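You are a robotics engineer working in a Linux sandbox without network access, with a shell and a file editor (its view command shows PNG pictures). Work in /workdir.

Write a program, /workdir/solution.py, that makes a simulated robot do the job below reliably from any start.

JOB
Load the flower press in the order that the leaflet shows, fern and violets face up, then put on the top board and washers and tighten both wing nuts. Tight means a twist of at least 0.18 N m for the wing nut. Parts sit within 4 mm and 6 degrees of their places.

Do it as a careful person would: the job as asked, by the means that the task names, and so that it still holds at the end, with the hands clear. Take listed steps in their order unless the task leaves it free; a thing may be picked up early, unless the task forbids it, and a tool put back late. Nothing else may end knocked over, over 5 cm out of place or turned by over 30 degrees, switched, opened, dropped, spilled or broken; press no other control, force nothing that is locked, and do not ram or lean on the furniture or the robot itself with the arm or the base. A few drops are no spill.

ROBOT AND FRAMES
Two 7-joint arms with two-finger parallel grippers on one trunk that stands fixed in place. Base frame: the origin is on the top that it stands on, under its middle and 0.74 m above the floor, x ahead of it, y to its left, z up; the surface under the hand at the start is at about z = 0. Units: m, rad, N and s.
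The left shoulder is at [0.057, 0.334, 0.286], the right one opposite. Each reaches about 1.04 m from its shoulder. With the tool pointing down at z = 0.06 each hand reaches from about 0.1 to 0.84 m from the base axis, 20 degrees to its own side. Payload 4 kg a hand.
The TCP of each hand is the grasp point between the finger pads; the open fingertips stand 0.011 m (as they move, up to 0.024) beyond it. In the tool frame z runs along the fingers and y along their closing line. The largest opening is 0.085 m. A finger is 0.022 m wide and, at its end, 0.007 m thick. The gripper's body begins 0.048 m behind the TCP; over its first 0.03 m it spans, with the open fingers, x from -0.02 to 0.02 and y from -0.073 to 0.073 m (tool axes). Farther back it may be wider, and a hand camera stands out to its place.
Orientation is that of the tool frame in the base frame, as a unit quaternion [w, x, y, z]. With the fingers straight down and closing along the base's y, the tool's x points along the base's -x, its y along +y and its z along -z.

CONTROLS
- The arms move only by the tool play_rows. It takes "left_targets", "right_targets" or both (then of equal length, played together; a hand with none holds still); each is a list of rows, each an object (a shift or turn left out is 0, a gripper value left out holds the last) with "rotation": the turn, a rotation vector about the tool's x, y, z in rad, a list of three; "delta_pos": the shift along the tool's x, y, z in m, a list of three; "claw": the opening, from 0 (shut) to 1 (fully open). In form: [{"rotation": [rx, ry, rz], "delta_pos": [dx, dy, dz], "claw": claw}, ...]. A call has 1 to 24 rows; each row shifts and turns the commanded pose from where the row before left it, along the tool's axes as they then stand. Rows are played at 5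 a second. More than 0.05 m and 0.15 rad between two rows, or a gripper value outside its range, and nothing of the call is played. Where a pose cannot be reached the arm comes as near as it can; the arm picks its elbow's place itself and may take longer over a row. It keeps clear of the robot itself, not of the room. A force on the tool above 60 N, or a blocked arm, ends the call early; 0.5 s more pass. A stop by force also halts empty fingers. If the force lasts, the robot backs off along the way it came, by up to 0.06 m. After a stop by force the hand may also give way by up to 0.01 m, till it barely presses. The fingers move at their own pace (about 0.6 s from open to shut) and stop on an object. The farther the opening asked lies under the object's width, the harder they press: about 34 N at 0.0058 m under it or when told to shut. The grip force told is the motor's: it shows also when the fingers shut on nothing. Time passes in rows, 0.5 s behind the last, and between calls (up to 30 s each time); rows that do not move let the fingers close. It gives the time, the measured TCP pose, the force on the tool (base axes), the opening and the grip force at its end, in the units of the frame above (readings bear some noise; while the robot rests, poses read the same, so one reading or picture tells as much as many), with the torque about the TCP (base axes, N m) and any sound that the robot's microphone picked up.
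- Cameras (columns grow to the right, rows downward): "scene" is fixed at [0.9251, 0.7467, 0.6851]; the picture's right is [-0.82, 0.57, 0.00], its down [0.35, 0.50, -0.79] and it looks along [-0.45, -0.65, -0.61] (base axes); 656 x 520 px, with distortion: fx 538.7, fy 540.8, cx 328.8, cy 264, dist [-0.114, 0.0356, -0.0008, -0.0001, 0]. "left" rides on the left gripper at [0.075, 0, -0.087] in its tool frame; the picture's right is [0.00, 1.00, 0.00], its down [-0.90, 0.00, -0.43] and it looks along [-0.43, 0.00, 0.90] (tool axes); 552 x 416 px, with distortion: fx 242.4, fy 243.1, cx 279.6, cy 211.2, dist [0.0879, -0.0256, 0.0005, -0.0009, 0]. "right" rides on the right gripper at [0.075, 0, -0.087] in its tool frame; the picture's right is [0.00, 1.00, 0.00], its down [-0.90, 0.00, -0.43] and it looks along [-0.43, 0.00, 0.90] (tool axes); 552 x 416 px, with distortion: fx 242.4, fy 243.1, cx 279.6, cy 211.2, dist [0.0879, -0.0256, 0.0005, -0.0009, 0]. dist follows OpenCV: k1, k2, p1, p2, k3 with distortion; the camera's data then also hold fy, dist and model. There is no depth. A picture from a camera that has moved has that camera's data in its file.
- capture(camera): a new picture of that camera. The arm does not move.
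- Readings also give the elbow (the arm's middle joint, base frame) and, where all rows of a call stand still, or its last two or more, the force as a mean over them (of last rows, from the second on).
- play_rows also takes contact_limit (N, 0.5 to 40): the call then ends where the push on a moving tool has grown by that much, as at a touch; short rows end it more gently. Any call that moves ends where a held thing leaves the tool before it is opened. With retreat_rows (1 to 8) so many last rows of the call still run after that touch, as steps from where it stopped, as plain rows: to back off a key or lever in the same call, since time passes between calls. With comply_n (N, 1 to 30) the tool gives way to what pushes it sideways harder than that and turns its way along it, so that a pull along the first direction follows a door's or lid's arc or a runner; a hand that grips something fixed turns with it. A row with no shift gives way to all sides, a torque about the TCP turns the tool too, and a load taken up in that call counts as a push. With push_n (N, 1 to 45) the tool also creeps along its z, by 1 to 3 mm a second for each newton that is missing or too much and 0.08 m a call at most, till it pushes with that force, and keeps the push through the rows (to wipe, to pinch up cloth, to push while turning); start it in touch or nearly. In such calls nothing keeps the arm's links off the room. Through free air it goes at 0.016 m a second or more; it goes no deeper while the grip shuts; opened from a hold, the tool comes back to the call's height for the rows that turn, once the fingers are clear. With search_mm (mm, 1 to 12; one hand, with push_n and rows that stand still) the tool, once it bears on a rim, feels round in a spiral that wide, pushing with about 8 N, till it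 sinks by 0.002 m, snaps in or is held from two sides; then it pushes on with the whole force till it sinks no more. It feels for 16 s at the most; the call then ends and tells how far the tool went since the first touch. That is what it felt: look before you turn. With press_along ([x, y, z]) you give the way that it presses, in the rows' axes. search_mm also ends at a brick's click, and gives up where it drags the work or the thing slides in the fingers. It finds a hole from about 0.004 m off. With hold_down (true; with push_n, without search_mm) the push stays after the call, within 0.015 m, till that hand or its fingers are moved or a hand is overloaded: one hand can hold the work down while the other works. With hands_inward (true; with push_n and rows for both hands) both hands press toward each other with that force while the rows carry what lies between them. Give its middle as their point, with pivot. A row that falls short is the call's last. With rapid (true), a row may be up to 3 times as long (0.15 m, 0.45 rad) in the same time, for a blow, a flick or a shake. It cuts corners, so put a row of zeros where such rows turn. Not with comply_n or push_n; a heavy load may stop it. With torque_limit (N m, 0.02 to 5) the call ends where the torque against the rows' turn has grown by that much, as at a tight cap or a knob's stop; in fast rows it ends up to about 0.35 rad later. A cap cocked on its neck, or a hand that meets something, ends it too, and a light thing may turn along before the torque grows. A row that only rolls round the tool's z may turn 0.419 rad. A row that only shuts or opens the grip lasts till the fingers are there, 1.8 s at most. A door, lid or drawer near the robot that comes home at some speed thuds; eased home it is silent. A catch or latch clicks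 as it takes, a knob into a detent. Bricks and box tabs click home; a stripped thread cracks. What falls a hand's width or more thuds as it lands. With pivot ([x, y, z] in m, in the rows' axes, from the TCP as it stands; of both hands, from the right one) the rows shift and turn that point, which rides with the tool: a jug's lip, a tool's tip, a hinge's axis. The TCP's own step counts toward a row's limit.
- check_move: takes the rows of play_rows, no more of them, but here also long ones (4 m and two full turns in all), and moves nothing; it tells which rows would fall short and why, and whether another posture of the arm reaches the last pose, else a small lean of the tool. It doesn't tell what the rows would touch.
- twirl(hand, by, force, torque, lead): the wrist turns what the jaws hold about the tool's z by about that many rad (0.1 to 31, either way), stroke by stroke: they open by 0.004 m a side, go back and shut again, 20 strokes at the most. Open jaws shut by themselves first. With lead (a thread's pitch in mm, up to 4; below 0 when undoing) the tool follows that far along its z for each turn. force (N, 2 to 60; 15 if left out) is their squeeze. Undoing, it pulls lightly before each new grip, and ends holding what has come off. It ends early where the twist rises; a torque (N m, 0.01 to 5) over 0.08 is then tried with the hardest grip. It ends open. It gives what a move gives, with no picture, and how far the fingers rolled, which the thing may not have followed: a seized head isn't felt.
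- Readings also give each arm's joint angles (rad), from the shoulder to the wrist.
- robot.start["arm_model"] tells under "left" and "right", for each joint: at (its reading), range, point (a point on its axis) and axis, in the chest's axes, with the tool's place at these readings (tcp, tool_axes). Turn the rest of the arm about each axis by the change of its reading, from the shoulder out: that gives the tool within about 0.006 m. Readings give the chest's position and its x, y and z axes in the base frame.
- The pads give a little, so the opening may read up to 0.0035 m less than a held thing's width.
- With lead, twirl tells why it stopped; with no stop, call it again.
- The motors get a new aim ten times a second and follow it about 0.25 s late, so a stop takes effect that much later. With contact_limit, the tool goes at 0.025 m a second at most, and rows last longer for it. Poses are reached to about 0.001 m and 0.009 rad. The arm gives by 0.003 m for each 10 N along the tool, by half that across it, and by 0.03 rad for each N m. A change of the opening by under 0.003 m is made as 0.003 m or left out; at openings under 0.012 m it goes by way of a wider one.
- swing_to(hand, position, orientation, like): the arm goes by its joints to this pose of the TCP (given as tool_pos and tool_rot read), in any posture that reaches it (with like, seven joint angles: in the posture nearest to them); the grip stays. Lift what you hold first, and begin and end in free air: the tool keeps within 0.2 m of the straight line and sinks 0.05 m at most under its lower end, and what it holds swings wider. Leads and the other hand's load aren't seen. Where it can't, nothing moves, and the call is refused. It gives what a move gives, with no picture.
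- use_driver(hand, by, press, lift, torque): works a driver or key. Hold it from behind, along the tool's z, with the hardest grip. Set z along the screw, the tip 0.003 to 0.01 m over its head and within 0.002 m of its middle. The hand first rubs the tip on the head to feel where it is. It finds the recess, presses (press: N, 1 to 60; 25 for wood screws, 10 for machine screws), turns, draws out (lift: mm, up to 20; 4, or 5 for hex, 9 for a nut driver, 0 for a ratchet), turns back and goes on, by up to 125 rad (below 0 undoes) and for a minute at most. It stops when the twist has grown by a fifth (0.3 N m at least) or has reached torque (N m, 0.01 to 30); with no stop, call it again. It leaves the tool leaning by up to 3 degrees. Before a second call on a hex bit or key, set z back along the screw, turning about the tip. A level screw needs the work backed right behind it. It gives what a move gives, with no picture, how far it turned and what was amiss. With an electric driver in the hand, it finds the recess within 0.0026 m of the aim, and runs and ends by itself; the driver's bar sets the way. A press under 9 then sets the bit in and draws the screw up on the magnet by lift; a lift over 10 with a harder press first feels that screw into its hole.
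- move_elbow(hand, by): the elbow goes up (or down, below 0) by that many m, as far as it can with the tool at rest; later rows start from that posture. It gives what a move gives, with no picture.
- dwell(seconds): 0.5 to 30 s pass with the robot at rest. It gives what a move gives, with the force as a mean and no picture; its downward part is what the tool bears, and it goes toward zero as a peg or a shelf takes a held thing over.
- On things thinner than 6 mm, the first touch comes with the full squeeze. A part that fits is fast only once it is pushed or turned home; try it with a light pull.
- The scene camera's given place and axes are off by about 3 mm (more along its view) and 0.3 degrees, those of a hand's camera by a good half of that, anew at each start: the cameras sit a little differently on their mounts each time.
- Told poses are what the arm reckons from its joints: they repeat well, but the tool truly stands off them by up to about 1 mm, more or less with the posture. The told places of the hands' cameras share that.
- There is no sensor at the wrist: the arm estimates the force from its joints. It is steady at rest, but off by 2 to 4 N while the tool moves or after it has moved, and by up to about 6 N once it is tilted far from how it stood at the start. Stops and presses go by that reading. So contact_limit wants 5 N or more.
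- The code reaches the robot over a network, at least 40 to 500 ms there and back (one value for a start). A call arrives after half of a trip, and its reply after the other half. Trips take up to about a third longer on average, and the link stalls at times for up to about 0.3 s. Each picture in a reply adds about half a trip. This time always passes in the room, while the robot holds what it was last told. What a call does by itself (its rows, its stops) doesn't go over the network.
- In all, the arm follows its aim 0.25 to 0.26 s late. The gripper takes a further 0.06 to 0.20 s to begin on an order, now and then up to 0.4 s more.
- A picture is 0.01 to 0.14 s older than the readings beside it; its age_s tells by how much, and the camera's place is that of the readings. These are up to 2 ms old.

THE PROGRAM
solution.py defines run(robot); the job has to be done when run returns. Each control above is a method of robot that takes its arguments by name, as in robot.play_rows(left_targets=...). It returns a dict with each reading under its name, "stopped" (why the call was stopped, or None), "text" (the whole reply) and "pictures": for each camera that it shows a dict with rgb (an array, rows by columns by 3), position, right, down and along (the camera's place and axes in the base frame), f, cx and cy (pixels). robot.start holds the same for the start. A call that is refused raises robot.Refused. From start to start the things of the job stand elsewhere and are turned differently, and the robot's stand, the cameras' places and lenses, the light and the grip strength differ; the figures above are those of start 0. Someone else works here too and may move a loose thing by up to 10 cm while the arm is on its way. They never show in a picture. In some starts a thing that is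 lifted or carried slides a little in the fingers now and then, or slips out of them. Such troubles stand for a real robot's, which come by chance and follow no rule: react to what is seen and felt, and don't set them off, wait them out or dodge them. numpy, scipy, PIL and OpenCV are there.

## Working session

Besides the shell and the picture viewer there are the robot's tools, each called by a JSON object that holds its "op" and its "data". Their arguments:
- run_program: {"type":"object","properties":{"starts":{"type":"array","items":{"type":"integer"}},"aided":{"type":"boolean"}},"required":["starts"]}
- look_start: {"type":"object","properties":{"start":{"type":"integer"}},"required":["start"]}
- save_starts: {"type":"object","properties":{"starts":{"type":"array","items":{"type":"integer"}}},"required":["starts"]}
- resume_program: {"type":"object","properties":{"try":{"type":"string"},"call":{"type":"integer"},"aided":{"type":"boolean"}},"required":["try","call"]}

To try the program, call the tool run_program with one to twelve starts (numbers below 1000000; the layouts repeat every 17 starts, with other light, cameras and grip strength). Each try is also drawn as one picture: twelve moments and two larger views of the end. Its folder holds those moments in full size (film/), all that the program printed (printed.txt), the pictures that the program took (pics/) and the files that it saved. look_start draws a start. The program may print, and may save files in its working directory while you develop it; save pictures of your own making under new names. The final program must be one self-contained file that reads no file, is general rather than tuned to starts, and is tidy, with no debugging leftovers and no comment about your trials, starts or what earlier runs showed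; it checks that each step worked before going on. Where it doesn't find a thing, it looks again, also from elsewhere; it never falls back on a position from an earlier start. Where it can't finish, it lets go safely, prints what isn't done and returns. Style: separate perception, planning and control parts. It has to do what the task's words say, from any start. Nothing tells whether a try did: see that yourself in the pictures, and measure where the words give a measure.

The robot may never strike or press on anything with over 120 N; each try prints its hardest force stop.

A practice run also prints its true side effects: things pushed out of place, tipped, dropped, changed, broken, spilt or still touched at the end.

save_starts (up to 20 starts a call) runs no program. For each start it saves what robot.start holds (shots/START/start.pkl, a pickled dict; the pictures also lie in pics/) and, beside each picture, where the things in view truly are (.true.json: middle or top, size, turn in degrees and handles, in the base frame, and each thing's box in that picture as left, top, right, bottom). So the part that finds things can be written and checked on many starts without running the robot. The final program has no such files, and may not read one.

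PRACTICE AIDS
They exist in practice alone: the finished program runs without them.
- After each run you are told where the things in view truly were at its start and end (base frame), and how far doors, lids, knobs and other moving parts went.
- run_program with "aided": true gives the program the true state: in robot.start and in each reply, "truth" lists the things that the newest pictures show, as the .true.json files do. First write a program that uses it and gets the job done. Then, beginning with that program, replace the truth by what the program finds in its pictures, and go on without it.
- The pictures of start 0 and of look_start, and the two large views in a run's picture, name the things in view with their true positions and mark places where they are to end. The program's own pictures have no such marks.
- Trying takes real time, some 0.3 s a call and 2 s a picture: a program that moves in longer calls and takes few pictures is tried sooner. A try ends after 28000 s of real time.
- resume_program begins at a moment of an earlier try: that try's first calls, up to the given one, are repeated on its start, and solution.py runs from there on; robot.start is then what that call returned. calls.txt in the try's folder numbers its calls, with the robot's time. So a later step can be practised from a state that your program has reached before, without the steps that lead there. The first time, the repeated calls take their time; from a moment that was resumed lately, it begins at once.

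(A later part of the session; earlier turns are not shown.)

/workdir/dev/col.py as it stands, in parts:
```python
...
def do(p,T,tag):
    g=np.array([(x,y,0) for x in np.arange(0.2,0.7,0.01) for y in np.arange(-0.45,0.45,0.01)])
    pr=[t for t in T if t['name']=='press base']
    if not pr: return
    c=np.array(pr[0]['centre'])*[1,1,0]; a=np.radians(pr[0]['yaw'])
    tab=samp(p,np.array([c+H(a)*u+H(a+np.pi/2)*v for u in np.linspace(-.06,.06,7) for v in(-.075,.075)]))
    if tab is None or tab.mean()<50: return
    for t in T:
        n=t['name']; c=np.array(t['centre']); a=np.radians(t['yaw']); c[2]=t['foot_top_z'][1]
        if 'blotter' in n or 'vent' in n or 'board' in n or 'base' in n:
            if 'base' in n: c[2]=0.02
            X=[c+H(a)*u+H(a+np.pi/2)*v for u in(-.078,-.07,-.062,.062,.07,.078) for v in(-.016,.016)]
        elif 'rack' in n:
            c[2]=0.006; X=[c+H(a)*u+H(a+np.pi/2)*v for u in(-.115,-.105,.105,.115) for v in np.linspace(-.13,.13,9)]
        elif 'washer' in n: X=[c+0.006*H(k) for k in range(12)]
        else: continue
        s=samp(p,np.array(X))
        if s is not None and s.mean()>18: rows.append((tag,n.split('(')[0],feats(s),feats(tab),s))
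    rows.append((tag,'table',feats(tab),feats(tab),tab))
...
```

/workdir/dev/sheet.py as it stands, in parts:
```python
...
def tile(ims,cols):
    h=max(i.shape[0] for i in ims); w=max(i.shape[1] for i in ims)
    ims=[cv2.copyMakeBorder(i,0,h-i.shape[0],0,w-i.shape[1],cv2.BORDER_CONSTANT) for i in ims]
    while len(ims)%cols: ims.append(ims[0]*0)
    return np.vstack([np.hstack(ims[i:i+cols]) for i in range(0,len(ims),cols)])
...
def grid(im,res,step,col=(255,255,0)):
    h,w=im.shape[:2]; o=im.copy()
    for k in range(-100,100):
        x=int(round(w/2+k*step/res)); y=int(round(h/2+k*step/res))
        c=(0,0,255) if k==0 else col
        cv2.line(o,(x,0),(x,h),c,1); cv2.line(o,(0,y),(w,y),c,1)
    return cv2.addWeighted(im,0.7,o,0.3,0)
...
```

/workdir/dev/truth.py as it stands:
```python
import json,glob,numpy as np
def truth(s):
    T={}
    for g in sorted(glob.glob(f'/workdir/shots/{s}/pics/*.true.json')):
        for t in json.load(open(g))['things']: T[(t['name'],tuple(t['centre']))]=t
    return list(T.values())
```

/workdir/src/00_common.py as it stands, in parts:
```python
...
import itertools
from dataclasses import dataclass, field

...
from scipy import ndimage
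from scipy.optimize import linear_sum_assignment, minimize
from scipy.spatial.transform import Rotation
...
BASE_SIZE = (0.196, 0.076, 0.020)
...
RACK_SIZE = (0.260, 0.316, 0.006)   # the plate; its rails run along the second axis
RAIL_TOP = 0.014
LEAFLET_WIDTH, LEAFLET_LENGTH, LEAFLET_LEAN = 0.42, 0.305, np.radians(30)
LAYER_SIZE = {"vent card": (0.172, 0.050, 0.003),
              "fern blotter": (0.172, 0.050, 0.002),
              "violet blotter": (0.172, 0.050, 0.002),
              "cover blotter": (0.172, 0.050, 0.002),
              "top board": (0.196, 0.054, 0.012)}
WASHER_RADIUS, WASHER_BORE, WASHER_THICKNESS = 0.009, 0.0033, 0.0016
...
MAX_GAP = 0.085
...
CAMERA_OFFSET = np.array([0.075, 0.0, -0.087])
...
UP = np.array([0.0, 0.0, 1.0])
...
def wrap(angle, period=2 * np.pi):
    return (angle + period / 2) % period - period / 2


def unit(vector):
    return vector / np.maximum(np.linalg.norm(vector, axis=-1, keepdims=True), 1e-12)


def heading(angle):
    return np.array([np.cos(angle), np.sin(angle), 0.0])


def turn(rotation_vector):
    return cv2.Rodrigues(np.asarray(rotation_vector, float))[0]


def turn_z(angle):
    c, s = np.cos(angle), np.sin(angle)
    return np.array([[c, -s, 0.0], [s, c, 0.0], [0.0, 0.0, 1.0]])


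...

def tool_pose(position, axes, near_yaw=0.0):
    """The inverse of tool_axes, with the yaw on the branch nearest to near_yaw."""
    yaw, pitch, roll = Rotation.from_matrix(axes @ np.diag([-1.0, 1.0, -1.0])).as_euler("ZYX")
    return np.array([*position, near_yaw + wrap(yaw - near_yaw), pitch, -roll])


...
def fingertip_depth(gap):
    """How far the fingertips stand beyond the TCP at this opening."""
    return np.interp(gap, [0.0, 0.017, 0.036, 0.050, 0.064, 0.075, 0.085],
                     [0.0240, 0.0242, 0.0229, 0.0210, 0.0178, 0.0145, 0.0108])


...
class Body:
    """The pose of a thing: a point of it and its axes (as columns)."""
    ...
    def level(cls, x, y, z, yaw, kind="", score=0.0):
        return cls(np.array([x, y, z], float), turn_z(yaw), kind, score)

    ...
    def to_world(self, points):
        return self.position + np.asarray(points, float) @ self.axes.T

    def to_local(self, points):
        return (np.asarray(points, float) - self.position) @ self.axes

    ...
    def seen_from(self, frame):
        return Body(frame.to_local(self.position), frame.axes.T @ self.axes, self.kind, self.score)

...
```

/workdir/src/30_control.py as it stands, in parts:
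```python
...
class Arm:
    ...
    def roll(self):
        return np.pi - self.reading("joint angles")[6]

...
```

View /workdir/dev/a.png

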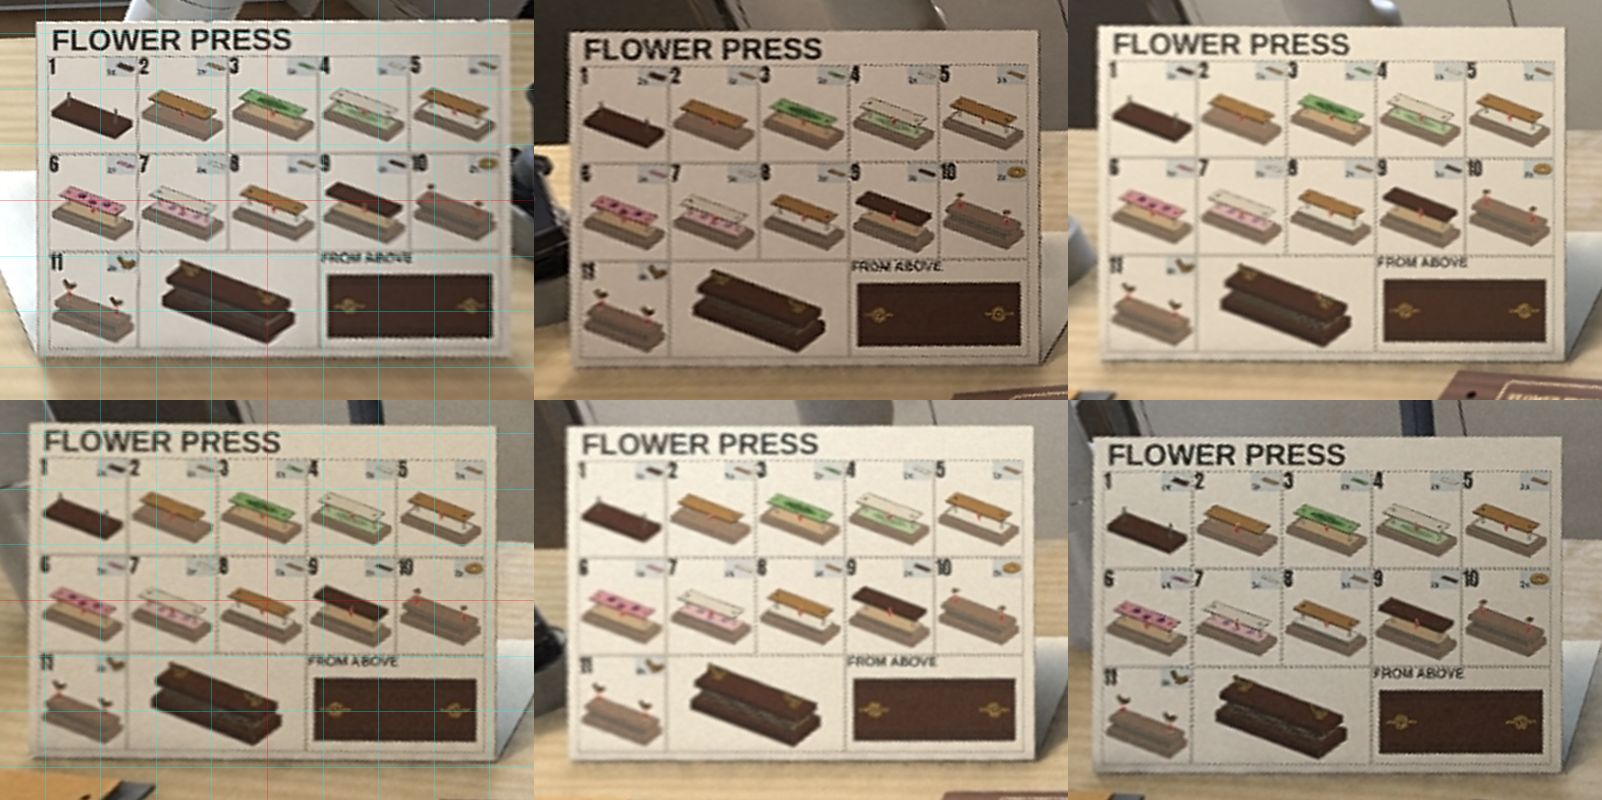

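```bash
cd /workdir; cat > src/10_perception.py <<'E'


# ======================================================================================
# Perception: pictures and colours
# ======================================================================================

# A tone is log(red / green), log(green / blue) and the mean log brightness.
MATERIALS = [("table", 0.15, 0.26, 4.98), ("rack", 0.01, 0.02, 4.62), ("wood", 0.27, 0.16, 4.38),
             ("vent card", 0.26, 0.43, 4.90), ("cover blotter", 0.03, 0.05, 5.40),
             ("fern blotter", -0.19, 0.34, 5.06), ("fern blotter", -0.33, 0.42, 4.35),
             ("violet blotter", 0.29, -0.05, 5.28), ("violet blotter", 0.30, -0.50, 4.55),
             ("brass", 0.27, 0.85, 4.40), ("dark", 0.06, 0.10, 3.20)]
MATERIAL_TONES = np.array([row[1:] for row in MATERIALS], np.float32)
TONE_SPREAD = np.array([0.05, 0.06, 0.24], np.float32)
WORK_AREA = np.array([[-0.10, -0.70], [0.95, 0.70]])


def tone_of(colours):
    logs = np.log(colours + 4)
    return np.stack([logs[..., 0] - logs[..., 1], logs[..., 1] - logs[..., 2], logs.mean(axis=-1)], axis=-1)


def material_costs(tones):
    return (((tones[..., None, :] - MATERIAL_TONES) / TONE_SPREAD) ** 2).sum(axis=-1)


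def material_of(kind):
    return "wood" if kind in ("top board", "press base") else kind


def pixel_values(image, pixels):
    flat = pixels.reshape(-1, 2).astype(np.float32)
    padded = np.resize(flat, (-(-len(flat) // 1024), 1024, 2))
    values = cv2.remap(image, padded, None, cv2.INTER_LINEAR, borderMode=cv2.BORDER_REPLICATE)
    return values.reshape(-1, *image.shape[2:])[:len(flat)].reshape(*pixels.shape[:-1], *image.shape[2:])


class View:
    """A picture with the place of its camera and, for a hand's camera, of the tool."""

    def __init__(self, picture):
        self.rgb = picture["rgb"].astype(np.float32)
        self.camera = Body(np.array(picture["position"], float),
                           np.column_stack([picture[axis] for axis in ("right", "down", "along")]))
        self.focal = np.array([picture["f"], picture.get("fy", picture["f"])])
        self.centre = np.array([picture["cx"], picture["cy"]])
        self.distortion = np.array(picture.get("dist", np.zeros(5)), float)
        self.tool, self.gap = None, MAX_GAP

    @property
    def eye(self):
        return self.camera.position

    def project(self, points, camera=None):
        local = (camera or self.camera).to_local(points)
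        flat = np.clip(local[..., :2] / np.maximum(local[..., 2:], 1e-3), -1.35, 1.35)
        x, y = flat[..., 0], flat[..., 1]
        k1, k2, p1, p2, k3 = self.distortion
        r2 = x * x + y * y
        scale = 1 + r2 * (k1 + r2 * (k2 + r2 * k3)) + 2 * (p1 * y + p2 * x)
        return np.stack([x * scale + p2 * r2, y * scale + p1 * r2], axis=-1) * self.focal + self.centre

    def ray(self, pixel):
        flat = cv2.undistortPoints(((pixel - self.centre) / self.focal).reshape(1, 1, 2), np.eye(3), self.distortion)
        return self.camera.axes @ unit(np.append(flat[0, 0], 1.0))

    def inside(self, pixels, margin=1):
        return ((pixels >= margin) & (pixels <= np.array(self.rgb.shape[1::-1]) - 1 - margin)).all(axis=-1)

    def sees(self, points, margin=1):
        """Whether the points are in the picture and not behind the hand's own fingers."""
        pixels = self.project(points)
        seen = self.inside(pixels, margin) & (self.camera.to_local(points)[..., 2] > 0.02)
        return seen & (pixel_values(self.finger_mask, pixels) == 0) if self.tool else seen

    def pixel_size(self, point):
        return self.camera.to_local(point)[2] / self.focal[0]

    @cached_property
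    def finger_mask(self):
        mask = np.zeros(self.rgb.shape[:2], np.uint8)
        for part in finger_parts(self.gap):
            cv2.fillConvexPoly(mask, cv2.convexHull(self.project(self.tool.to_world(part)).round().astype(int)), 255)
        return cv2.dilate(mask, np.ones((5, 5)))

    @cached_property
    def cast(self):
        """How the tones in this picture differ from the usual ones, judged by what stands on the table."""
        ground = ground_grid(0.012, 0.0).reshape(-1, 3)
        ground = ground[self.sees(ground) & (np.linalg.norm(ground - [0.45, 0, 0], axis=1) < 0.55)]
        cast = np.zeros(3, np.float32)
        tones = tone_of(pixel_values(self.rgb, self.project(ground))) if len(ground) else np.zeros((0, 3))
        for _ in range(6):
            nearest = material_costs(tones - cast).argmin(axis=1)
            plain = nearest < 2
            if plain.sum() > 20:
                cast = np.median(tones[plain] - MATERIAL_TONES[nearest[plain]], axis=0).astype(np.float32)
        return cast

    @cached_property
    def tones(self):
        return tone_of(cv2.GaussianBlur(self.rgb, (0, 0), 0.7)) - self.cast

    @cached_property
    def shares(self):
        costs = material_costs(self.tones)
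        odds = np.exp(-0.5 * (costs - costs.min(axis=-1, keepdims=True)))
        return odds / odds.sum(axis=-1, keepdims=True)

    def share(self, *materials):
        """For each pixel, how surely it shows one of these materials."""
        return self.shares[..., [row[0] in materials for row in MATERIALS]].sum(axis=-1)

    def share_at(self, points, *materials):
        points = points[self.sees(points)]
        return pixel_values(self.share(*materials), self.project(points)).mean() if len(points) else 0.0


def finger_parts(gap):
    """The corners of the fingers' pads and links, in tool axes."""
    tip, inner = fingertip_depth(gap), gap / 2
    pad = [(x, inner + y, tip + z) for x in (-0.011, 0.011)
           for y, z in ((0, 0), (0.007, 0), (0, -0.038), (0.014, -0.034))]
    link = [(x, y, z) for x in (-0.019, 0.019)
            for y, z in ((inner + 0.002, tip - 0.040), (inner + 0.016, tip - 0.034), (0.012, -0.070),
                         (inner + 0.034, tip - 0.055), (0.070, -0.070))]
    return [np.array(part) * [1, side, 1] for part in (pad, link) for side in (1, -1)]


def ground_grid(step, height):
    x, y = np.meshgrid(*(np.arange(low, high, step) for low, high in WORK_AREA.T))
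    return np.stack([x, y, np.full_like(x, height)], axis=-1)


# ======================================================================================
# Perception: the leaflet
# ======================================================================================

PANEL_PITCH = np.array([0.0803, -0.0873])
FIRST_PANEL = np.array([-0.1605, 0.2265])
PANEL_SLOPE = -0.3                  # of the layers that the panels show
PRINTED_TONES = {"vent card": (0.27, 0.55, -0.50), "cover blotter": (0.0, 0.04, -0.12),
                 "fern blotter": (-0.25, 0.28, -0.45), "violet blotter": (0.28, -0.08, -0.42),
                 "top board": (0.25, 0.08, -1.05)}          # against the paper


def panel_middle(index):
    return FIRST_PANEL + PANEL_PITCH * [index % 5, index // 5]


def leaflet_pattern(step):
    """Points on the leaflet with the brightness that its print has there."""
    def at(u, v):
        return int(1000 * u + 500 * LEAFLET_WIDTH), int(1000 * v)

    sheet = np.ones(at(LEAFLET_WIDTH / 2, LEAFLET_LENGTH)[::-1], np.float32)
    cv2.rectangle(sheet, at(-0.195, 0.274), at(0.016, 0.295), 0.6, -1)
    cv2.rectangle(sheet, at(0.047, 0.018), at(0.195, 0.074), 0.25, -1)
    cv2.line(sheet, at(-0.080, 0.060), at(0.0, 0.036), 0.25, 40)
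    for index in range(11):
        u, v = panel_middle(index)
        cv2.line(sheet, at(u - 0.022, v - 0.005), at(u + 0.022, v - 0.019), 0.6, 25)
    u, v = (grid.ravel() for grid in np.meshgrid(np.arange(step / 2, LEAFLET_WIDTH, step),
                                                 np.arange(step / 2, LEAFLET_LENGTH, step)))
    brightness = pixel_values(cv2.GaussianBlur(sheet, (0, 0), 450 * step), 1000 * np.column_stack([u, v]))
    return np.column_stack([u - LEAFLET_WIDTH / 2, v, 0 * u]), unit(brightness - brightness.mean())


def leaflet_at(x, y, yaw):
    return Body(np.array([x, y, 0.0]), turn_z(yaw) @ turn([np.pi / 2 - LEAFLET_LEAN, 0, 0]), "leaflet")


def find_leaflet(view):
    """The leaflet's pose, with the likeness of the picture to its print as the score."""
    def likeness(feet, yaw, pattern, grey):
        pixels = view.project(feet[:, None] + leaflet_at(0, 0, yaw).to_world(pattern[0]))
        values = pixel_values(grey, pixels)
        paper = np.minimum(1, np.median(values, axis=1) / 100)
        return unit(values - values.mean(axis=1, keepdims=True)) @ pattern[1] * view.inside(pixels).mean(axis=1) * paper

    grey = view.rgb.mean(axis=2) / np.exp(view.cast[2])
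    feet = ground_grid(0.02, 0.0).reshape(-1, 3)
    feet = feet[view.inside(view.project(feet + 0.1 * UP)) & (np.linalg.norm(feet - [0.4, 0, 0], axis=1) < 0.5)]
    blurred, coarse, guesses = cv2.GaussianBlur(grey, (0, 0), 0.010 * view.focal[0]), leaflet_pattern(0.028), []
    for yaw in np.radians(np.arange(0, 360, 10)):
        facing = feet[unit(view.eye - feet) @ leaflet_at(0, 0, yaw).axes[:, 2] > 0.25]
        if len(facing):
            scores = likeness(facing, yaw, coarse, blurred)
            guesses += [(scores[i], *facing[i, :2], yaw) for i in np.argsort(-scores)[:3]]
    sharp, fine, best = cv2.GaussianBlur(grey, (0, 0), 1.5), leaflet_pattern(0.008), Body.level(0, 0, 0, 0)
    for _, *guess in sorted(guesses, reverse=True)[:12]:
        guess, score = climb(lambda p: likeness(np.array([[p[0], p[1], 0]]), p[2], fine, sharp)[0],
                             np.array(guess), np.array([0.012, 0.012, 0.08]), 120)
        if score > best.score:
            best = leaflet_at(*guess)
            best.score = score
    return best


def read_leaflet(view, leaflet, kinds):
    """Orders these layers as the panels show them. Also tells how badly the worst panel matches."""
    def tone_along(middle, reach, shift):
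        along = np.linspace(-reach, reach, 21)
        spots = np.vstack([middle + np.column_stack([along, PANEL_SLOPE * along + shift + across])
                           for across in (-0.0015, 0.0, 0.0015)])
        return tone_of(pixel_values(view.rgb, view.project(leaflet.to_world(np.c_[spots, 0 * spots[:, 0]]))).mean(0))

    def costs_at(shift):
        tones = np.array([tone_along(panel_middle(index), 0.022, shift) - tone_along(panel_middle(index), 0.010, 0.020)
                          for index in range(1, len(kinds) + 1)])
        return np.linalg.norm((tones[:, None] - [PRINTED_TONES[kind] for kind in kinds]) / [0.1, 0.13, 0.25], axis=-1)

    readings = []
    for costs in map(costs_at, np.linspace(-0.004, 0.004, 9)):
        panels, chosen = linear_sum_assignment(costs)
        readings.append((costs[panels, chosen].sum(), [kinds[i] for i in chosen], costs[panels, chosen].max()))
    return min(readings)[1:]


def climb(score, start, steps, tries):
    """Maximises score from start by the simplex method. Returns the place and its score."""
    result = minimize(lambda x: -score(start + x * steps), np.zeros(len(start)), method="Nelder-Mead",
                      options={"initial_simplex": np.eye(len(start) + 1, len(start), -1), "maxfev": tries,
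                               "xatol": 0.02, "fatol": np.inf})
    return start + result.x * steps, -result.fun


# ======================================================================================
# Perception: the boxes, which are the press base, the layers and the racks
# ======================================================================================

BOX_SIZE = {**LAYER_SIZE, "press base": BASE_SIZE, "rack": RACK_SIZE}
LYING = np.array([0.02, 0.02, 0, 0, 0, 0.2])        # how far a pose may be off, for each freedom
HELD = np.array([0.006, 0.0005, 0.003, 0.01, 0.08, 0.01])
ANYHOW = np.array([0.02, 0.02, 0.01, 0.15, 0.15, 0.2])
MOUNT_SPREAD = np.array([0.0017, 0.0017, 0.002, 0.003, 0.003, 0.003])


def find_boxes(view, kind, top, count):
    """The likeliest places for a level box of this kind with its top at that height."""
    step, size = 0.005, np.array(BOX_SIZE[kind])
    ground = ground_grid(step, top - size[2] / 2)
    materials = set(LAYER_SIZE) | {"rack", "wood", "dark"} if kind == "rack" else {material_of(kind)}
    evidence = np.where(view.sees(ground), pixel_values(view.share(*materials), view.project(ground)), 0.3)
    half = int(np.hypot(*size[:2]) / 2 / step) + 6
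    offsets = np.stack(np.meshgrid(*[np.arange(-half, half + 1) * step] * 2), axis=-1)
    yaws, scores = np.radians(np.arange(0, 180, 5)), []
    for yaw in yaws:
        excess = (np.abs(offsets @ turn_z(yaw)[:2, :2]) - size[:2] / 2).max(axis=-1)
        within, around = (excess < 0) & (excess > -0.035), (excess > 0.003) & (excess < 0.022)
        scores.append(cv2.filter2D(evidence, -1, within / within.sum() - around / around.sum(),
                                   borderType=cv2.BORDER_CONSTANT))
    best, best_yaw, found = np.max(scores, axis=0), yaws[np.argmax(scores, axis=0)], []
    while len(found) < count and best.max() > 0.25:
        peak = np.unravel_index(best.argmax(), best.shape)
        found.append(Body.level(*ground[peak][:2], top, best_yaw[peak], kind, best[peak]))
        best[(np.abs(found[-1].to_local(ground)[..., :2]) < size[:2] * 0.7).all(axis=-1)] = 0
    return found


def box_outline(size, eye):
    """Points on the outline that a box shows to the eye, with the outward direction at each."""
    points, outward = [], []
    for axis, sign in itertools.product((0, 1), (1, -1)):
        side = np.zeros((24 if axis else 12, 3))
        side[:, axis] = sign * size[axis] / 2
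        side[:, 1 - axis] = np.linspace(-1, 1, len(side)) * (size[1 - axis] / 2 - 0.005)
        side[:, 2] = -size[2] if sign * eye[axis] > size[axis] / 2 else 0.0
        points.append(side)
        outward.append(np.tile(sign * np.eye(3)[axis], (len(side), 1)))
    return np.vstack(points), np.vstack(outward)


@dataclass
class Edges:
    """Where points of a box's outline were found in a view."""
    view: View
    points: np.ndarray
    on_end: np.ndarray
    pixels: np.ndarray
    normals: np.ndarray
    weights: np.ndarray

    def misses(self, body, camera=None):
        return ((self.view.project(body.to_world(self.points), camera) - self.pixels) * self.normals).sum(axis=1)


def find_edges(view, body, reach):
    """Searches across the expected outline, within reach, for the edge of the box's own colour."""
    points, outward = box_outline(BOX_SIZE[body.kind], body.to_local(view.eye))
    seen = view.sees(body.to_world(points), 3)
    points, outward = points[seen], outward[seen]
    if len(points) < 8:
        return None
    pixels = view.project(body.to_world(points))
    along = unit(view.project(body.to_world(points + 0.001 * np.cross(UP, outward))) - pixels)
    normals = along[:, ::-1] * [1, -1]
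    normals *= np.sign(((view.project(body.to_world(points + 0.001 * outward)) - pixels) * normals).sum(axis=1))[:, None]

    span = max(2.0, reach / view.pixel_size(body.position))
    offsets = np.arange(-span - 4, span + 4, 0.5)
    lines = pixels[:, None] + offsets[:, None] * normals[:, None]
    colours = np.mean([pixel_values(view.rgb, lines + aside * along[:, None]) for aside in (-1.5, -0.5, 0.5, 1.5)], 0)
    inner = body.to_world(points * [1, 1, 0] - 0.005 * outward)
    own = np.median(tone_of(pixel_values(view.rgb, view.project(inner))), axis=0)
    alike = np.exp(-0.5 * (((tone_of(colours) - own) / [0.09, 0.11, 0.45]) ** 2).sum(axis=-1))
    slope = np.linalg.norm(ndimage.gaussian_filter1d(colours, 1.2, axis=1, order=1), axis=-1)
    merit = (slope * np.roll(alike, 5, axis=1) * (1 - 0.7 * np.roll(alike, -5, axis=1))
             * (slope >= ndimage.maximum_filter1d(slope, 3, axis=1)) * np.exp(-0.5 * (offsets / span) ** 2))
    rows, best = np.arange(len(points)), merit[:, 5:-5].argmax(axis=1) + 5
    before, peak, after = (slope[rows, best + shift] for shift in (-1, 0, 1))
    found = offsets[best] + np.clip(0.25 * (after - before) / np.maximum(2 * peak - before - after, 1e-6), -0.5, 0.5)
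    return Edges(view, points, outward[:, 0] != 0, pixels + found[:, None] * normals, normals,
                 np.minimum(1.0, merit[rows, best] / 1.2))


def best_change(misses, spread, tolerance):
    """The change of the freedoms that best cancels misses(change), heeding their spread and not strays."""
    free = spread > 0

    def change(scaled):
        return np.eye(len(spread))[free].T @ scaled * spread

    def residuals(scaled):
        errors, weights = misses(change(scaled))
        return np.concatenate([weights * np.sign(errors) * np.sqrt(np.log1p((errors / tolerance) ** 2)), scaled])

    return change(least_squares(residuals, np.zeros(free.sum()), method="lm", diff_step=None, xtol=1e-4).x)


def fit_box(views, guess, spread=LYING, reach=0.012):
    """Fits a box to its outline in these views. The score is the part of the outline that was found."""
    body, edges = guess, []
    for stage in (1.0, 0.6, 0.3, 0.1):
        edges = [found for found in (find_edges(view, body, reach * stage) for view in views) if found]
        if not edges:
            return Body(guess.position, guess.axes, guess.kind, 0.0)
        weights = np.concatenate([found.weights for found in edges])
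        change = best_change(lambda c: (np.concatenate([found.misses(guess.moved(c[:3], c[3:])) for found in edges]),
                                        weights), spread, 0.4 + 2.5 * stage)
        body = guess.moved(change[:3], change[3:])
    hits = np.concatenate([(np.abs(found.misses(body)) < 1.2) * found.weights for found in edges])
    on_end = np.concatenate([found.on_end for found in edges])
    body.score = min(hits[part].sum() / max(part.sum(), least) for part, least in ((on_end, 8), (~on_end, 20)))
    return body


def has_its_colour(view, body):
    size = BOX_SIZE[body.kind]
    rim = [(u * size[0], v * size[1], 0) for u in np.linspace(-0.46, 0.46, 15) for v in (-0.4, 0.4)]
    materials = (body.kind, "rack") if body.kind == "cover blotter" else (material_of(body.kind),)
    return view.share_at(body.to_world(rim), *materials) > 0.5


def fit_mount(views, press):
    """How a hand's camera sits off its told place, from views of the press base from several sides."""
    mount = np.zeros(6)
    body = press
    told = [view.camera for view in views]
    for reach in (0.004, 0.002, 0.001):
        edges = [find_edges(view, body, reach) for view in views]
        weights = np.concatenate([found.weights for found in edges])

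        def misses(change):
            moved = press.moved(change[:3], change[3:6])
            return np.concatenate([found.misses(moved, camera.moved(change[6:9], change[9:]))
                                   for found, camera in zip(edges, told)]), weights

        change = best_change(misses, np.concatenate([LYING + [0, 0, 0.0005, 0, 0, 0], MOUNT_SPREAD]), 0.4 + 300 * reach)
        body, mount = press.moved(change[:3], change[3:6]), change[6:]
        for view, camera in zip(views, told):
            view.camera = camera.moved(mount[:3], mount[3:])
    return mount
E
sed -i 's/^from dataclasses import dataclass, field/from dataclasses import dataclass, field\nfrom functools import cached_property/; s/from scipy.optimize import linear_sum_assignment, minimize/from scipy.optimize import least_squares, linear_sum_assignment, minimize/' src/00_common.py
cat > dev/env.py <<'E'
import glob,sys,pickle,time
sys.path.insert(0,'/workdir/dev')
exec(''.join(open(f).read() for f in sorted(glob.glob('/workdir/src/*.py'))))
from sheet import tile
from truth import truth
np.set_printoptions(precision=2,suppress=True,linewidth=200)
def hand_view(pic,gap=0.085):
    v=View(pic); v.gap=gap
    m=Body(CAMERA_OFFSET,np.column_stack([[0,1,0],unit(np.array([-0.9017,0,-0.4324])),unit(np.array([-0.4324,0,0.9017]))]))
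    ax=v.camera.axes@m.axes.T; v.tool=Body(v.camera.position-ax@CAMERA_OFFSET,ax); return v
def draw_box(im,view,b,col=(0,255,0),k=1):
    pts,_=box_outline(BOX_SIZE[b.kind],b.to_local(view.eye))
    for p in view.project(b.to_world(pts)): cv2.circle(im,tuple(((p+0.5)*k-0.5).round().astype(int).tolist()),1,col,-1)
E
cat > dev/t1.py <<'E'
exec(open('/workdir/dev/env.py').read())
KINDS=['top board','cover blotter','cover blotter','vent card','vent card','vent card','violet blotter','fern blotter']
ims=[]
for s in (2,5,8,9,13,15):
    tag,c,r,rd=pickle.load(open(f'runs/010_start{s}/log.pkl','rb'))[0]
    v=View(r['pictures']['scene']); T=truth(s); t0=time.time()
    lf=find_leaflet(v); t=[t for t in T if 'leaflet' in t['name']][0]; a=np.radians(t['yaw'])
    o=np.array([*t['centre'][:2],0])+heading(a-np.pi/2)*0.0965
    order,worst=read_leaflet(v,lf,KINDS)
    print(s,'cast',v.cast,'leaf',round(lf.score,2),(lf.position-o)*1000,round(np.degrees(wrap(lf.yaw-a)),1),[k[:2] for k in order],round(worst,2),round(time.time()-t0,1))
    im=v.rgb[:,:,::-1].astype(np.uint8).copy(); out=''
    for kind,n in (('press base',1),('rack',2),('top board',1),('vent card',3),('cover blotter',2),('fern blotter',1),('violet blotter',1)):
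        top={'press base':0.02,'rack':0.006}.get(kind) or RAIL_TOP+BOX_SIZE[kind][2]
        for b in find_boxes(v,kind,top,n+1):
            f=fit_box([v],b); tt=[t for t in T if kind in t['name']]
            e=min(np.linalg.norm(f.position[:2]-t['centre'][:2]) for t in tt)
            out+=f' {kind[:4]}({b.score:.2f},{f.score:.2f},{e*1000:.0f})'; draw_box(im,v,f,(0,255,0) if e<0.02 else (0,0,255))
    print(out,round(time.time()-t0,1)); ims.append(cv2.resize(im,(552,438)))
cv2.imwrite('dev/a.png',tile(ims,3))
E
python3 dev/t1.py
```

```text
2 cast [-0.01 -0.02 -0.13] leaf 0.86 [-16.64   2.72   0.  ] -0.4 ['ve', 'fe', 'co', 've', 'vi', 'co', 've', 'to'] 1.84 0.8
 pres(0.87,0.92,26) pres(0.56,0.34,240) rack(0.84,0.58,16) rack(0.79,0.70,8) rack(0.47,0.14,387) top (0.74,0.13,193) top (0.64,0.50,21) vent(0.90,1.00,10) vent(0.87,1.00,10) vent(0.85,1.00,18) vent(0.39,0.37,262) cove(0.93,1.00,18) cove(0.90,1.00,9) cove(0.61,0.41,364) fern(0.91,1.00,18) fern(0.49,0.16,660) viol(0.95,1.00,9) viol(0.29,0.36,723) 2.1
5 cast [ 0.03  0.03 -0.17] leaf 0.89 [0.2  2.99 0.  ] 0.2 ['ve', 'fe', 'co', 've', 'vi', 'co', 've', 'to'] 1.74 0.8
 pres(0.83,0.51,18) pres(0.64,0.17,252) rack(0.88,0.61,6) rack(0.82,0.50,2) rack(0.53,0.29,702) top (0.70,0.50,284) top (0.68,0.50,6) vent(0.95,1.00,3) vent(0.93,0.98,5) vent(0.90,1.00,5) vent(0.44,0.36,281) cove(0.94,1.00,3) cove(0.92,1.00,6) cove(0.58,0.65,413) fern(0.98,1.00,5) fern(0.45,0.32,969) viol(0.94,1.00,6) 2.2
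8 cast [-0.02 -0.02  0.16] leaf 0.89 [-12.43   0.37   0.  ] -0.3 ['ve', 'fe', 'co', 've', 'vi', 'co', 've', 'to'] 1.84 0.7
 pres(0.79,0.62,26) pres(0.71,0.63,333) rack(0.90,0.67,4) rack(0.85,0.42,4) rack(0.55,0.24,450) top (0.82,0.50,15) top (0.66,0.56,329) vent(0.97,1.00,5) vent(0.90,1.00,7) vent(0.90,1.00,6) vent(0.36,0.67,220) cove(0.94,1.00,4) cove(0.92,1.00,5) cove(0.50,0.45,453) fern(0.97,1.00,4) viol(0.94,1.00,5) 2.0
9 cast [-0.    0.01  0.02] leaf 0.88 [-11.2  -12.81   0.  ] -0.6 ['ve', 'fe', 'co', 've', 'vi', 'co', 've', 'to'] 1.6 0.8
 pres(0.80,0.64,20) pres(0.57,0.23,253) rack(0.90,0.65,6) rack(0.79,0.66,6) rack(0.49,0.31,575) top (0.68,0.22,430) top (0.61,0.78,268) vent(0.96,1.00,8) vent(0.94,1.00,4) vent(0.94,0.98,10) vent(0.25,0.19,61) cove(0.94,1.00,4) cove(0.93,1.00,9) cove(0.53,0.49,631) fern(0.94,1.00,5) fern(0.54,0.07,1041) viol(0.97,1.00,7) 2.3
13 cast [-0.02 -0.01  0.18] leaf 0.89 [-10.79   4.09   0.  ] -0.1 ['ve', 'fe', 'co', 've', 'vi', 'co', 've', 'to'] 1.83 0.8
 pres(0.80,0.91,11) pres(0.73,0.37,247) rack(0.89,0.67,3) rack(0.79,0.50,5) rack(0.52,0.21,459) top (0.81,0.30,9) top (0.64,0.38,381) vent(0.94,0.98,4) vent(0.94,1.00,4) vent(0.93,1.00,5) vent(0.26,0.39,179) cove(0.93,1.00,3) cove(0.91,1.00,4) cove(0.56,0.52,483) fern(0.95,1.00,4) viol(0.74,1.00,3) 2.2
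15 cast [-0.02 -0.01 -0.06] leaf 0.88 [ 7.39 -4.44  0.  ] -0.2 ['ve', 'fe', 'co', 've', 'vi', 'co', 've', 'to'] 2.01 0.9
 pres(0.91,0.96,13) pres(0.66,0.49,257) rack(0.93,0.50,9) rack(0.86,0.58,7) rack(0.50,0.18,398) top (0.72,0.35,10) top (0.62,0.46,273) vent(0.93,1.00,9) vent(0.92,1.00,7) vent(0.92,0.96,11) vent(0.35,0.42,502) cove(0.93,1.00,11) cove(0.93,1.00,7) cove(0.52,0.50,316) fern(0.96,1.00,8) viol(0.97,1.00,10) 2.4
```

View /workdir/dev/a.png

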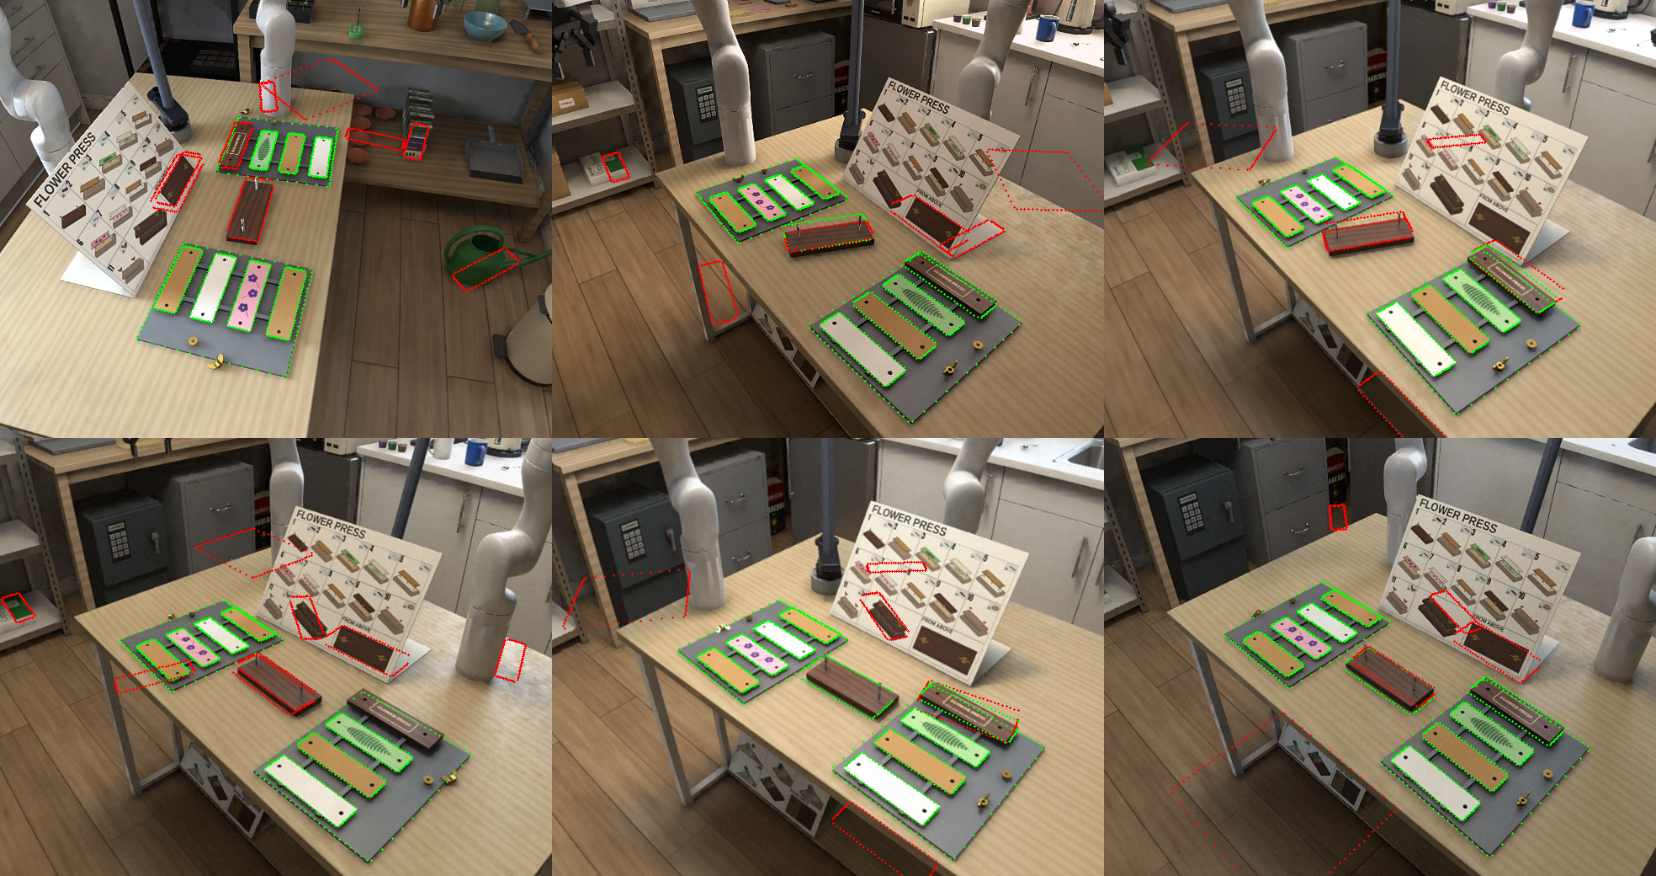

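```bash
cd /workdir; python3 - <<'E'
p='src/10_perception.py'; s=open(p).read()
s=s.replace('''def find_boxes(view, kind, top, count):
    """The likeliest places for a level box of this kind with its top at that height."""
    step, size = 0.005, np.array(BOX_SIZE[kind])
    ground = ground_grid(step, top - size[2] / 2)
''','''def in_plain_sight(view, leaflet, points):
    """Whether the view shows these points, with neither the fingers nor the leaflet in front of them."""
    if leaflet is None:
        return view.sees(points)
    near, far = leaflet.to_local(view.eye), leaflet.to_local(points)
    crossing = near + (far - near) * (near[2] / np.where(far[..., 2:] == near[2], 1e-9, near[2] - far[..., 2:]))
    on_sheet = np.abs(crossing[..., :2] - [0, LEAFLET_LENGTH / 2]) < np.array([LEAFLET_WIDTH, LEAFLET_LENGTH]) / 2 + 0.006
    return view.sees(points) & ~(on_sheet.all(axis=-1) & (near[2] * far[..., 2] < 0))


def find_boxes(view, leaflet, kind, top, count):
    """The likeliest places for a level box of this kind with its top at that height."""
    step, size = 0.005, np.array(BOX_SIZE[kind])
    ground = ground_grid(step, top)
''')
s=s.replace("evidence = np.where(view.sees(ground), pixel_values(view.share(*materials), view.project(ground)), 0.3)",
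"evidence = np.where(in_plain_sight(view, leaflet, ground),\n                        pixel_values(view.share(*materials), view.project(ground)), 0.3)")
s=s.replace('''def box_outline(size, eye):
    """Points on the outline that a box shows to the eye, with the outward direction at each."""
    points, outward = [], []
''','''def box_outline(kind, eye):
    """Points on the outline that a box shows to the eye, with the outward direction at each.

    The top board's sides merge with its shadow, so only its top face counts.
    """
    size, points, outward = BOX_SIZE[kind], [], []
''')
s=s.replace("side[:, 2] = -size[2] if sign * eye[axis] > size[axis] / 2 else 0.0","side[:, 2] = -size[2] * (sign * eye[axis] > size[axis] / 2 and kind != \"top board\")")
s=s.replace("box_outline(BOX_SIZE[body.kind], body","box_outline(body.kind, body")
s=s.replace('''    alike = np.exp(-0.5 * (((tone_of(colours) - own) / [0.09, 0.11, 0.45]) ** 2).sum(axis=-1))
''','''    difference = tone_of(colours) - own
    alike = np.exp(-0.5 * ((difference / [0.09, 0.11, 0.45]) ** 2).sum(axis=-1))
    if body.kind == "press base":
        alike[difference[..., 2] < -0.15] = 1.0     # its shaded sides
''')
open(p,'w').write(s)
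E
sed -i 's/box_outline(BOX_SIZE\[b.kind\],/box_outline(b.kind,/' dev/env.py; sed -i 's/find_boxes(v,kind/find_boxes(v,lf,kind/' dev/t1.py; python3 dev/t1.py | grep -v cast | sed 's/vent.*//'
cat > dev/t2.py <<'E'
exec(open('/workdir/dev/env.py').read())
ims=[]
for s in (2,5,8,9,13,15):
    log=pickle.load(open(f'runs/010_start{s}/log.pkl','rb')); t=[t for t in truth(s) if 'base' in t['name']][0]
    P=Body.level(*t['centre'][:2],0.02,np.radians(t['yaw']),'press base')
    for cam in('left','right'):
        vs=[hand_view(r['pictures'][c]) for tag,c,r,rd in log if tag=='press' and c==cam]
        g=P.moved([0.004,-0.005,0],[0,0,0.04])
        def rep():
            o=''
            for v in vs:
                f=fit_box([v],g,LYING+[0,0,0.004,0,0,0]); d=f.seen_from(P); o+=f' {d.position*1000} {np.degrees(d.yaw):.2f} {f.score:.2f}|'
            return o
        print(s,cam,rep()); 
        if len(vs)>1:
            m=fit_mount(vs,fit_box(vs,g)); print('    ->',rep(),m*1000)
        if s in(8,13):
          for v in vs:
            im=v.rgb[:,:,::-1].astype(np.uint8).copy(); im[v.finger_mask>0]//=2; im[v.finger_mask>0,2]+=60; draw_box(im,v,fit_box([v],g)); ims.append(im)
cv2.imwrite('dev/a.png',tile(ims[:6],3))
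E
python3 dev/t2.py
```

```text
 pres(0.90,0.92,14) pres(0.52,0.34,284) rack(0.87,0.58,16) rack(0.79,0.70,8) rack(0.48,0.14,387) top (0.65,1.00,16) top (0.58,0.88,246) 
 pres(0.83,0.50,8) pres(0.61,0.27,300) rack(0.88,0.61,6) rack(0.82,0.50,2) rack(0.52,0.29,702) top (0.71,0.76,275) top (0.68,0.96,6) 
 pres(0.78,0.96,1) pres(0.70,0.61,329) rack(0.90,0.67,4) rack(0.85,0.50,7) rack(0.56,0.24,450) top (0.81,0.96,4) top (0.66,0.92,333) 
 pres(0.83,0.50,2) pres(0.52,0.52,258) rack(0.92,0.65,6) rack(0.80,0.66,6) rack(0.46,0.21,564) top (0.62,0.92,254) top (0.58,0.96,4) 
 pres(0.81,0.96,6) pres(0.73,0.56,242) rack(0.89,0.67,3) rack(0.80,0.50,5) rack(0.52,0.21,459) top (0.82,0.92,4) top (0.62,0.50,234) 
 pres(0.90,0.50,7) pres(0.61,0.59,268) rack(0.94,0.50,9) rack(0.86,0.58,7) rack(0.52,0.18,398) top (0.73,1.00,10) top (0.63,0.48,283) 
2 left  [ 2.08 -1.7   2.83] 0.07 0.92| [-0.81  0.07  2.77] 0.22 0.82| [-2.53 -1.79  2.31] 0.02 0.85|
    ->  [ 0.73 -0.66 -1.02] 0.10 0.92| [ 0.57 -0.93 -1.08] 0.23 0.85| [ 0.06 -0.46 -0.69] 0.08 0.85| [ 0.97  0.98  3.85 -0.26  1.62 -0.33]
2 right  [ 0.76  1.57 -2.59] -0.08 1.00| [-0.1   1.01 -2.83] -0.19 0.89|
    ->  [ 0.03  0.26 -0.21] -0.09 1.00| [ 0.02  0.25 -0.27] -0.19 0.87| [-0.72  1.61 -2.39  1.47 -0.07  0.23]
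5 left  [-1.58  1.09 -0.34] -0.02 0.98| [-0.59 -0.42 -0.47] 0.09 1.00| [-1.01  1.3  -0.51] -0.11 0.97|
    ->  [-0.94  0.39 -1.02] 0.01 0.98| [-1.23  0.28 -1.13] 0.12 1.00| [-1.29  0.61 -1.23] -0.03 0.97| [-1.35 -1.19  0.67 -2.47  2.92 -0.26]
5 right  [ 1.45  2.01 -6.54] 0.11 1.00| [ 2.06  2.61 -6.11] 0.17 1.00|
    ->  [ 0.1   1.29 -0.49] 0.10 1.00| [ 0.09  1.29 -0.41] 0.14 1.00| [-0.93  0.98 -6.08  1.22 -1.63 -0.12]
8 left  [ 1.37  0.11 -1.58] -0.02 1.00| [-0.34 -1.5  -1.51] -0.01 1.00| [ 0.69 -1.7  -1.07] -0.09 0.99|
    ->  [ 0.46 -0.63 -1.62] -0.06 1.00| [ 0.56 -0.75 -1.55] -0.05 1.00| [ 0.06 -0.8  -1.33] -0.12 0.99| [ 0.81 -0.98  0.03 -1.17  0.35  0.78]
8 right  [-1.35  2.05 -9.74] -0.15 0.98| [ 2.35 -0.8  -8.99] -0.25 1.00|
    ->  [-0.09  0.48 -0.78] -0.16 0.98| [-0.14  0.45 -0.36] -0.24 1.00| [ 0.94  1.91 -8.99  1.66  1.22  0.25]
9 left  [-0.04 -1.79 -4.44] -0.04 1.00| [ 1.04  1.23 -4.54] 0.03 1.00| [ 0.32  0.32 -5.02] 0.02 0.96|
    ->  [ 0.53 -0.25 -1.06] -0.04 1.00| [ 0.49 -0.32 -1.16] 0.04 1.00| [ 0.34 -0.24 -1.19] 0.01 0.96| [-0.42  1.17 -3.38 -1.95 -0.61 -0.12]
9 right  [-2.39 -1.78 -0.53] -0.06 0.98| [-2.38  0.18 -0.82] -0.11 1.00| [-0.74 -0.59 -1.5 ] -0.04 1.00|
    ->  [-2.45 -0.74 -1.22] -0.06 0.98| [-2.32 -0.85 -1.5 ] -0.11 1.00| [-2.06 -0.67 -1.47] -0.06 1.00| [ 0.31  0.39  0.68 -3.21 -1.03 -0.17]
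13 left  [ 0.09  0.9  -2.42] 0.19 1.00| [-0.54 -0.91 -3.63] 0.14 0.96|
    ->  [ 0.06 -0.96 -0.02] 0.18 1.00| [ 0.13 -0.94 -0.56] 0.14 0.96| [-0.07  1.55 -2.42 -1.52  0.14  0.1 ]
13 right  [ 1.76 -0.12 -3.09] -0.04 1.00| [-1.21  1.45 -2.92] -0.03 1.00| [ 0.71  2.11 -3.77] -0.06 1.00|
    ->  [ 0.29  0.71 -1.49] -0.03 1.00| [ 0.26  0.61 -1.32] -0.02 1.00| [ 0.49  0.65 -1.66] -0.03 1.00| [ 1.18 -0.11 -1.61 -4.76  1.19  0.03]
15 left  [ 0.56 -0.55 -2.43] -0.26 1.00| [-1.91  0.4  -2.75] -0.20 0.98| [-0.82 -1.56 -3.1 ] -0.23 0.94|
    ->  [-0.75 -0.02 -1.06] -0.27 1.00| [-0.61 -0.12 -1.37] -0.21 0.98| [-0.86 -0.26 -1.49] -0.25 0.94| [ 1.51  0.14 -1.38 -1.99 -0.92  0.1 ]
15 right  [-0.95  0.2  -3.39] -0.18 0.98| [ 2.16 -2.15 -3.04] -0.24 1.00| [-0.93 -2.28 -2.4 ] -0.22 1.00|
    ->  [ 0.54 -0.93 -1.48] -0.20 0.99| [ 0.68 -1.02 -1.14] -0.25 1.00| [ 0.91 -0.81 -1.19] -0.26 1.00| [-1.04 -1.03 -1.92  0.46 -1.8   0.08]
```

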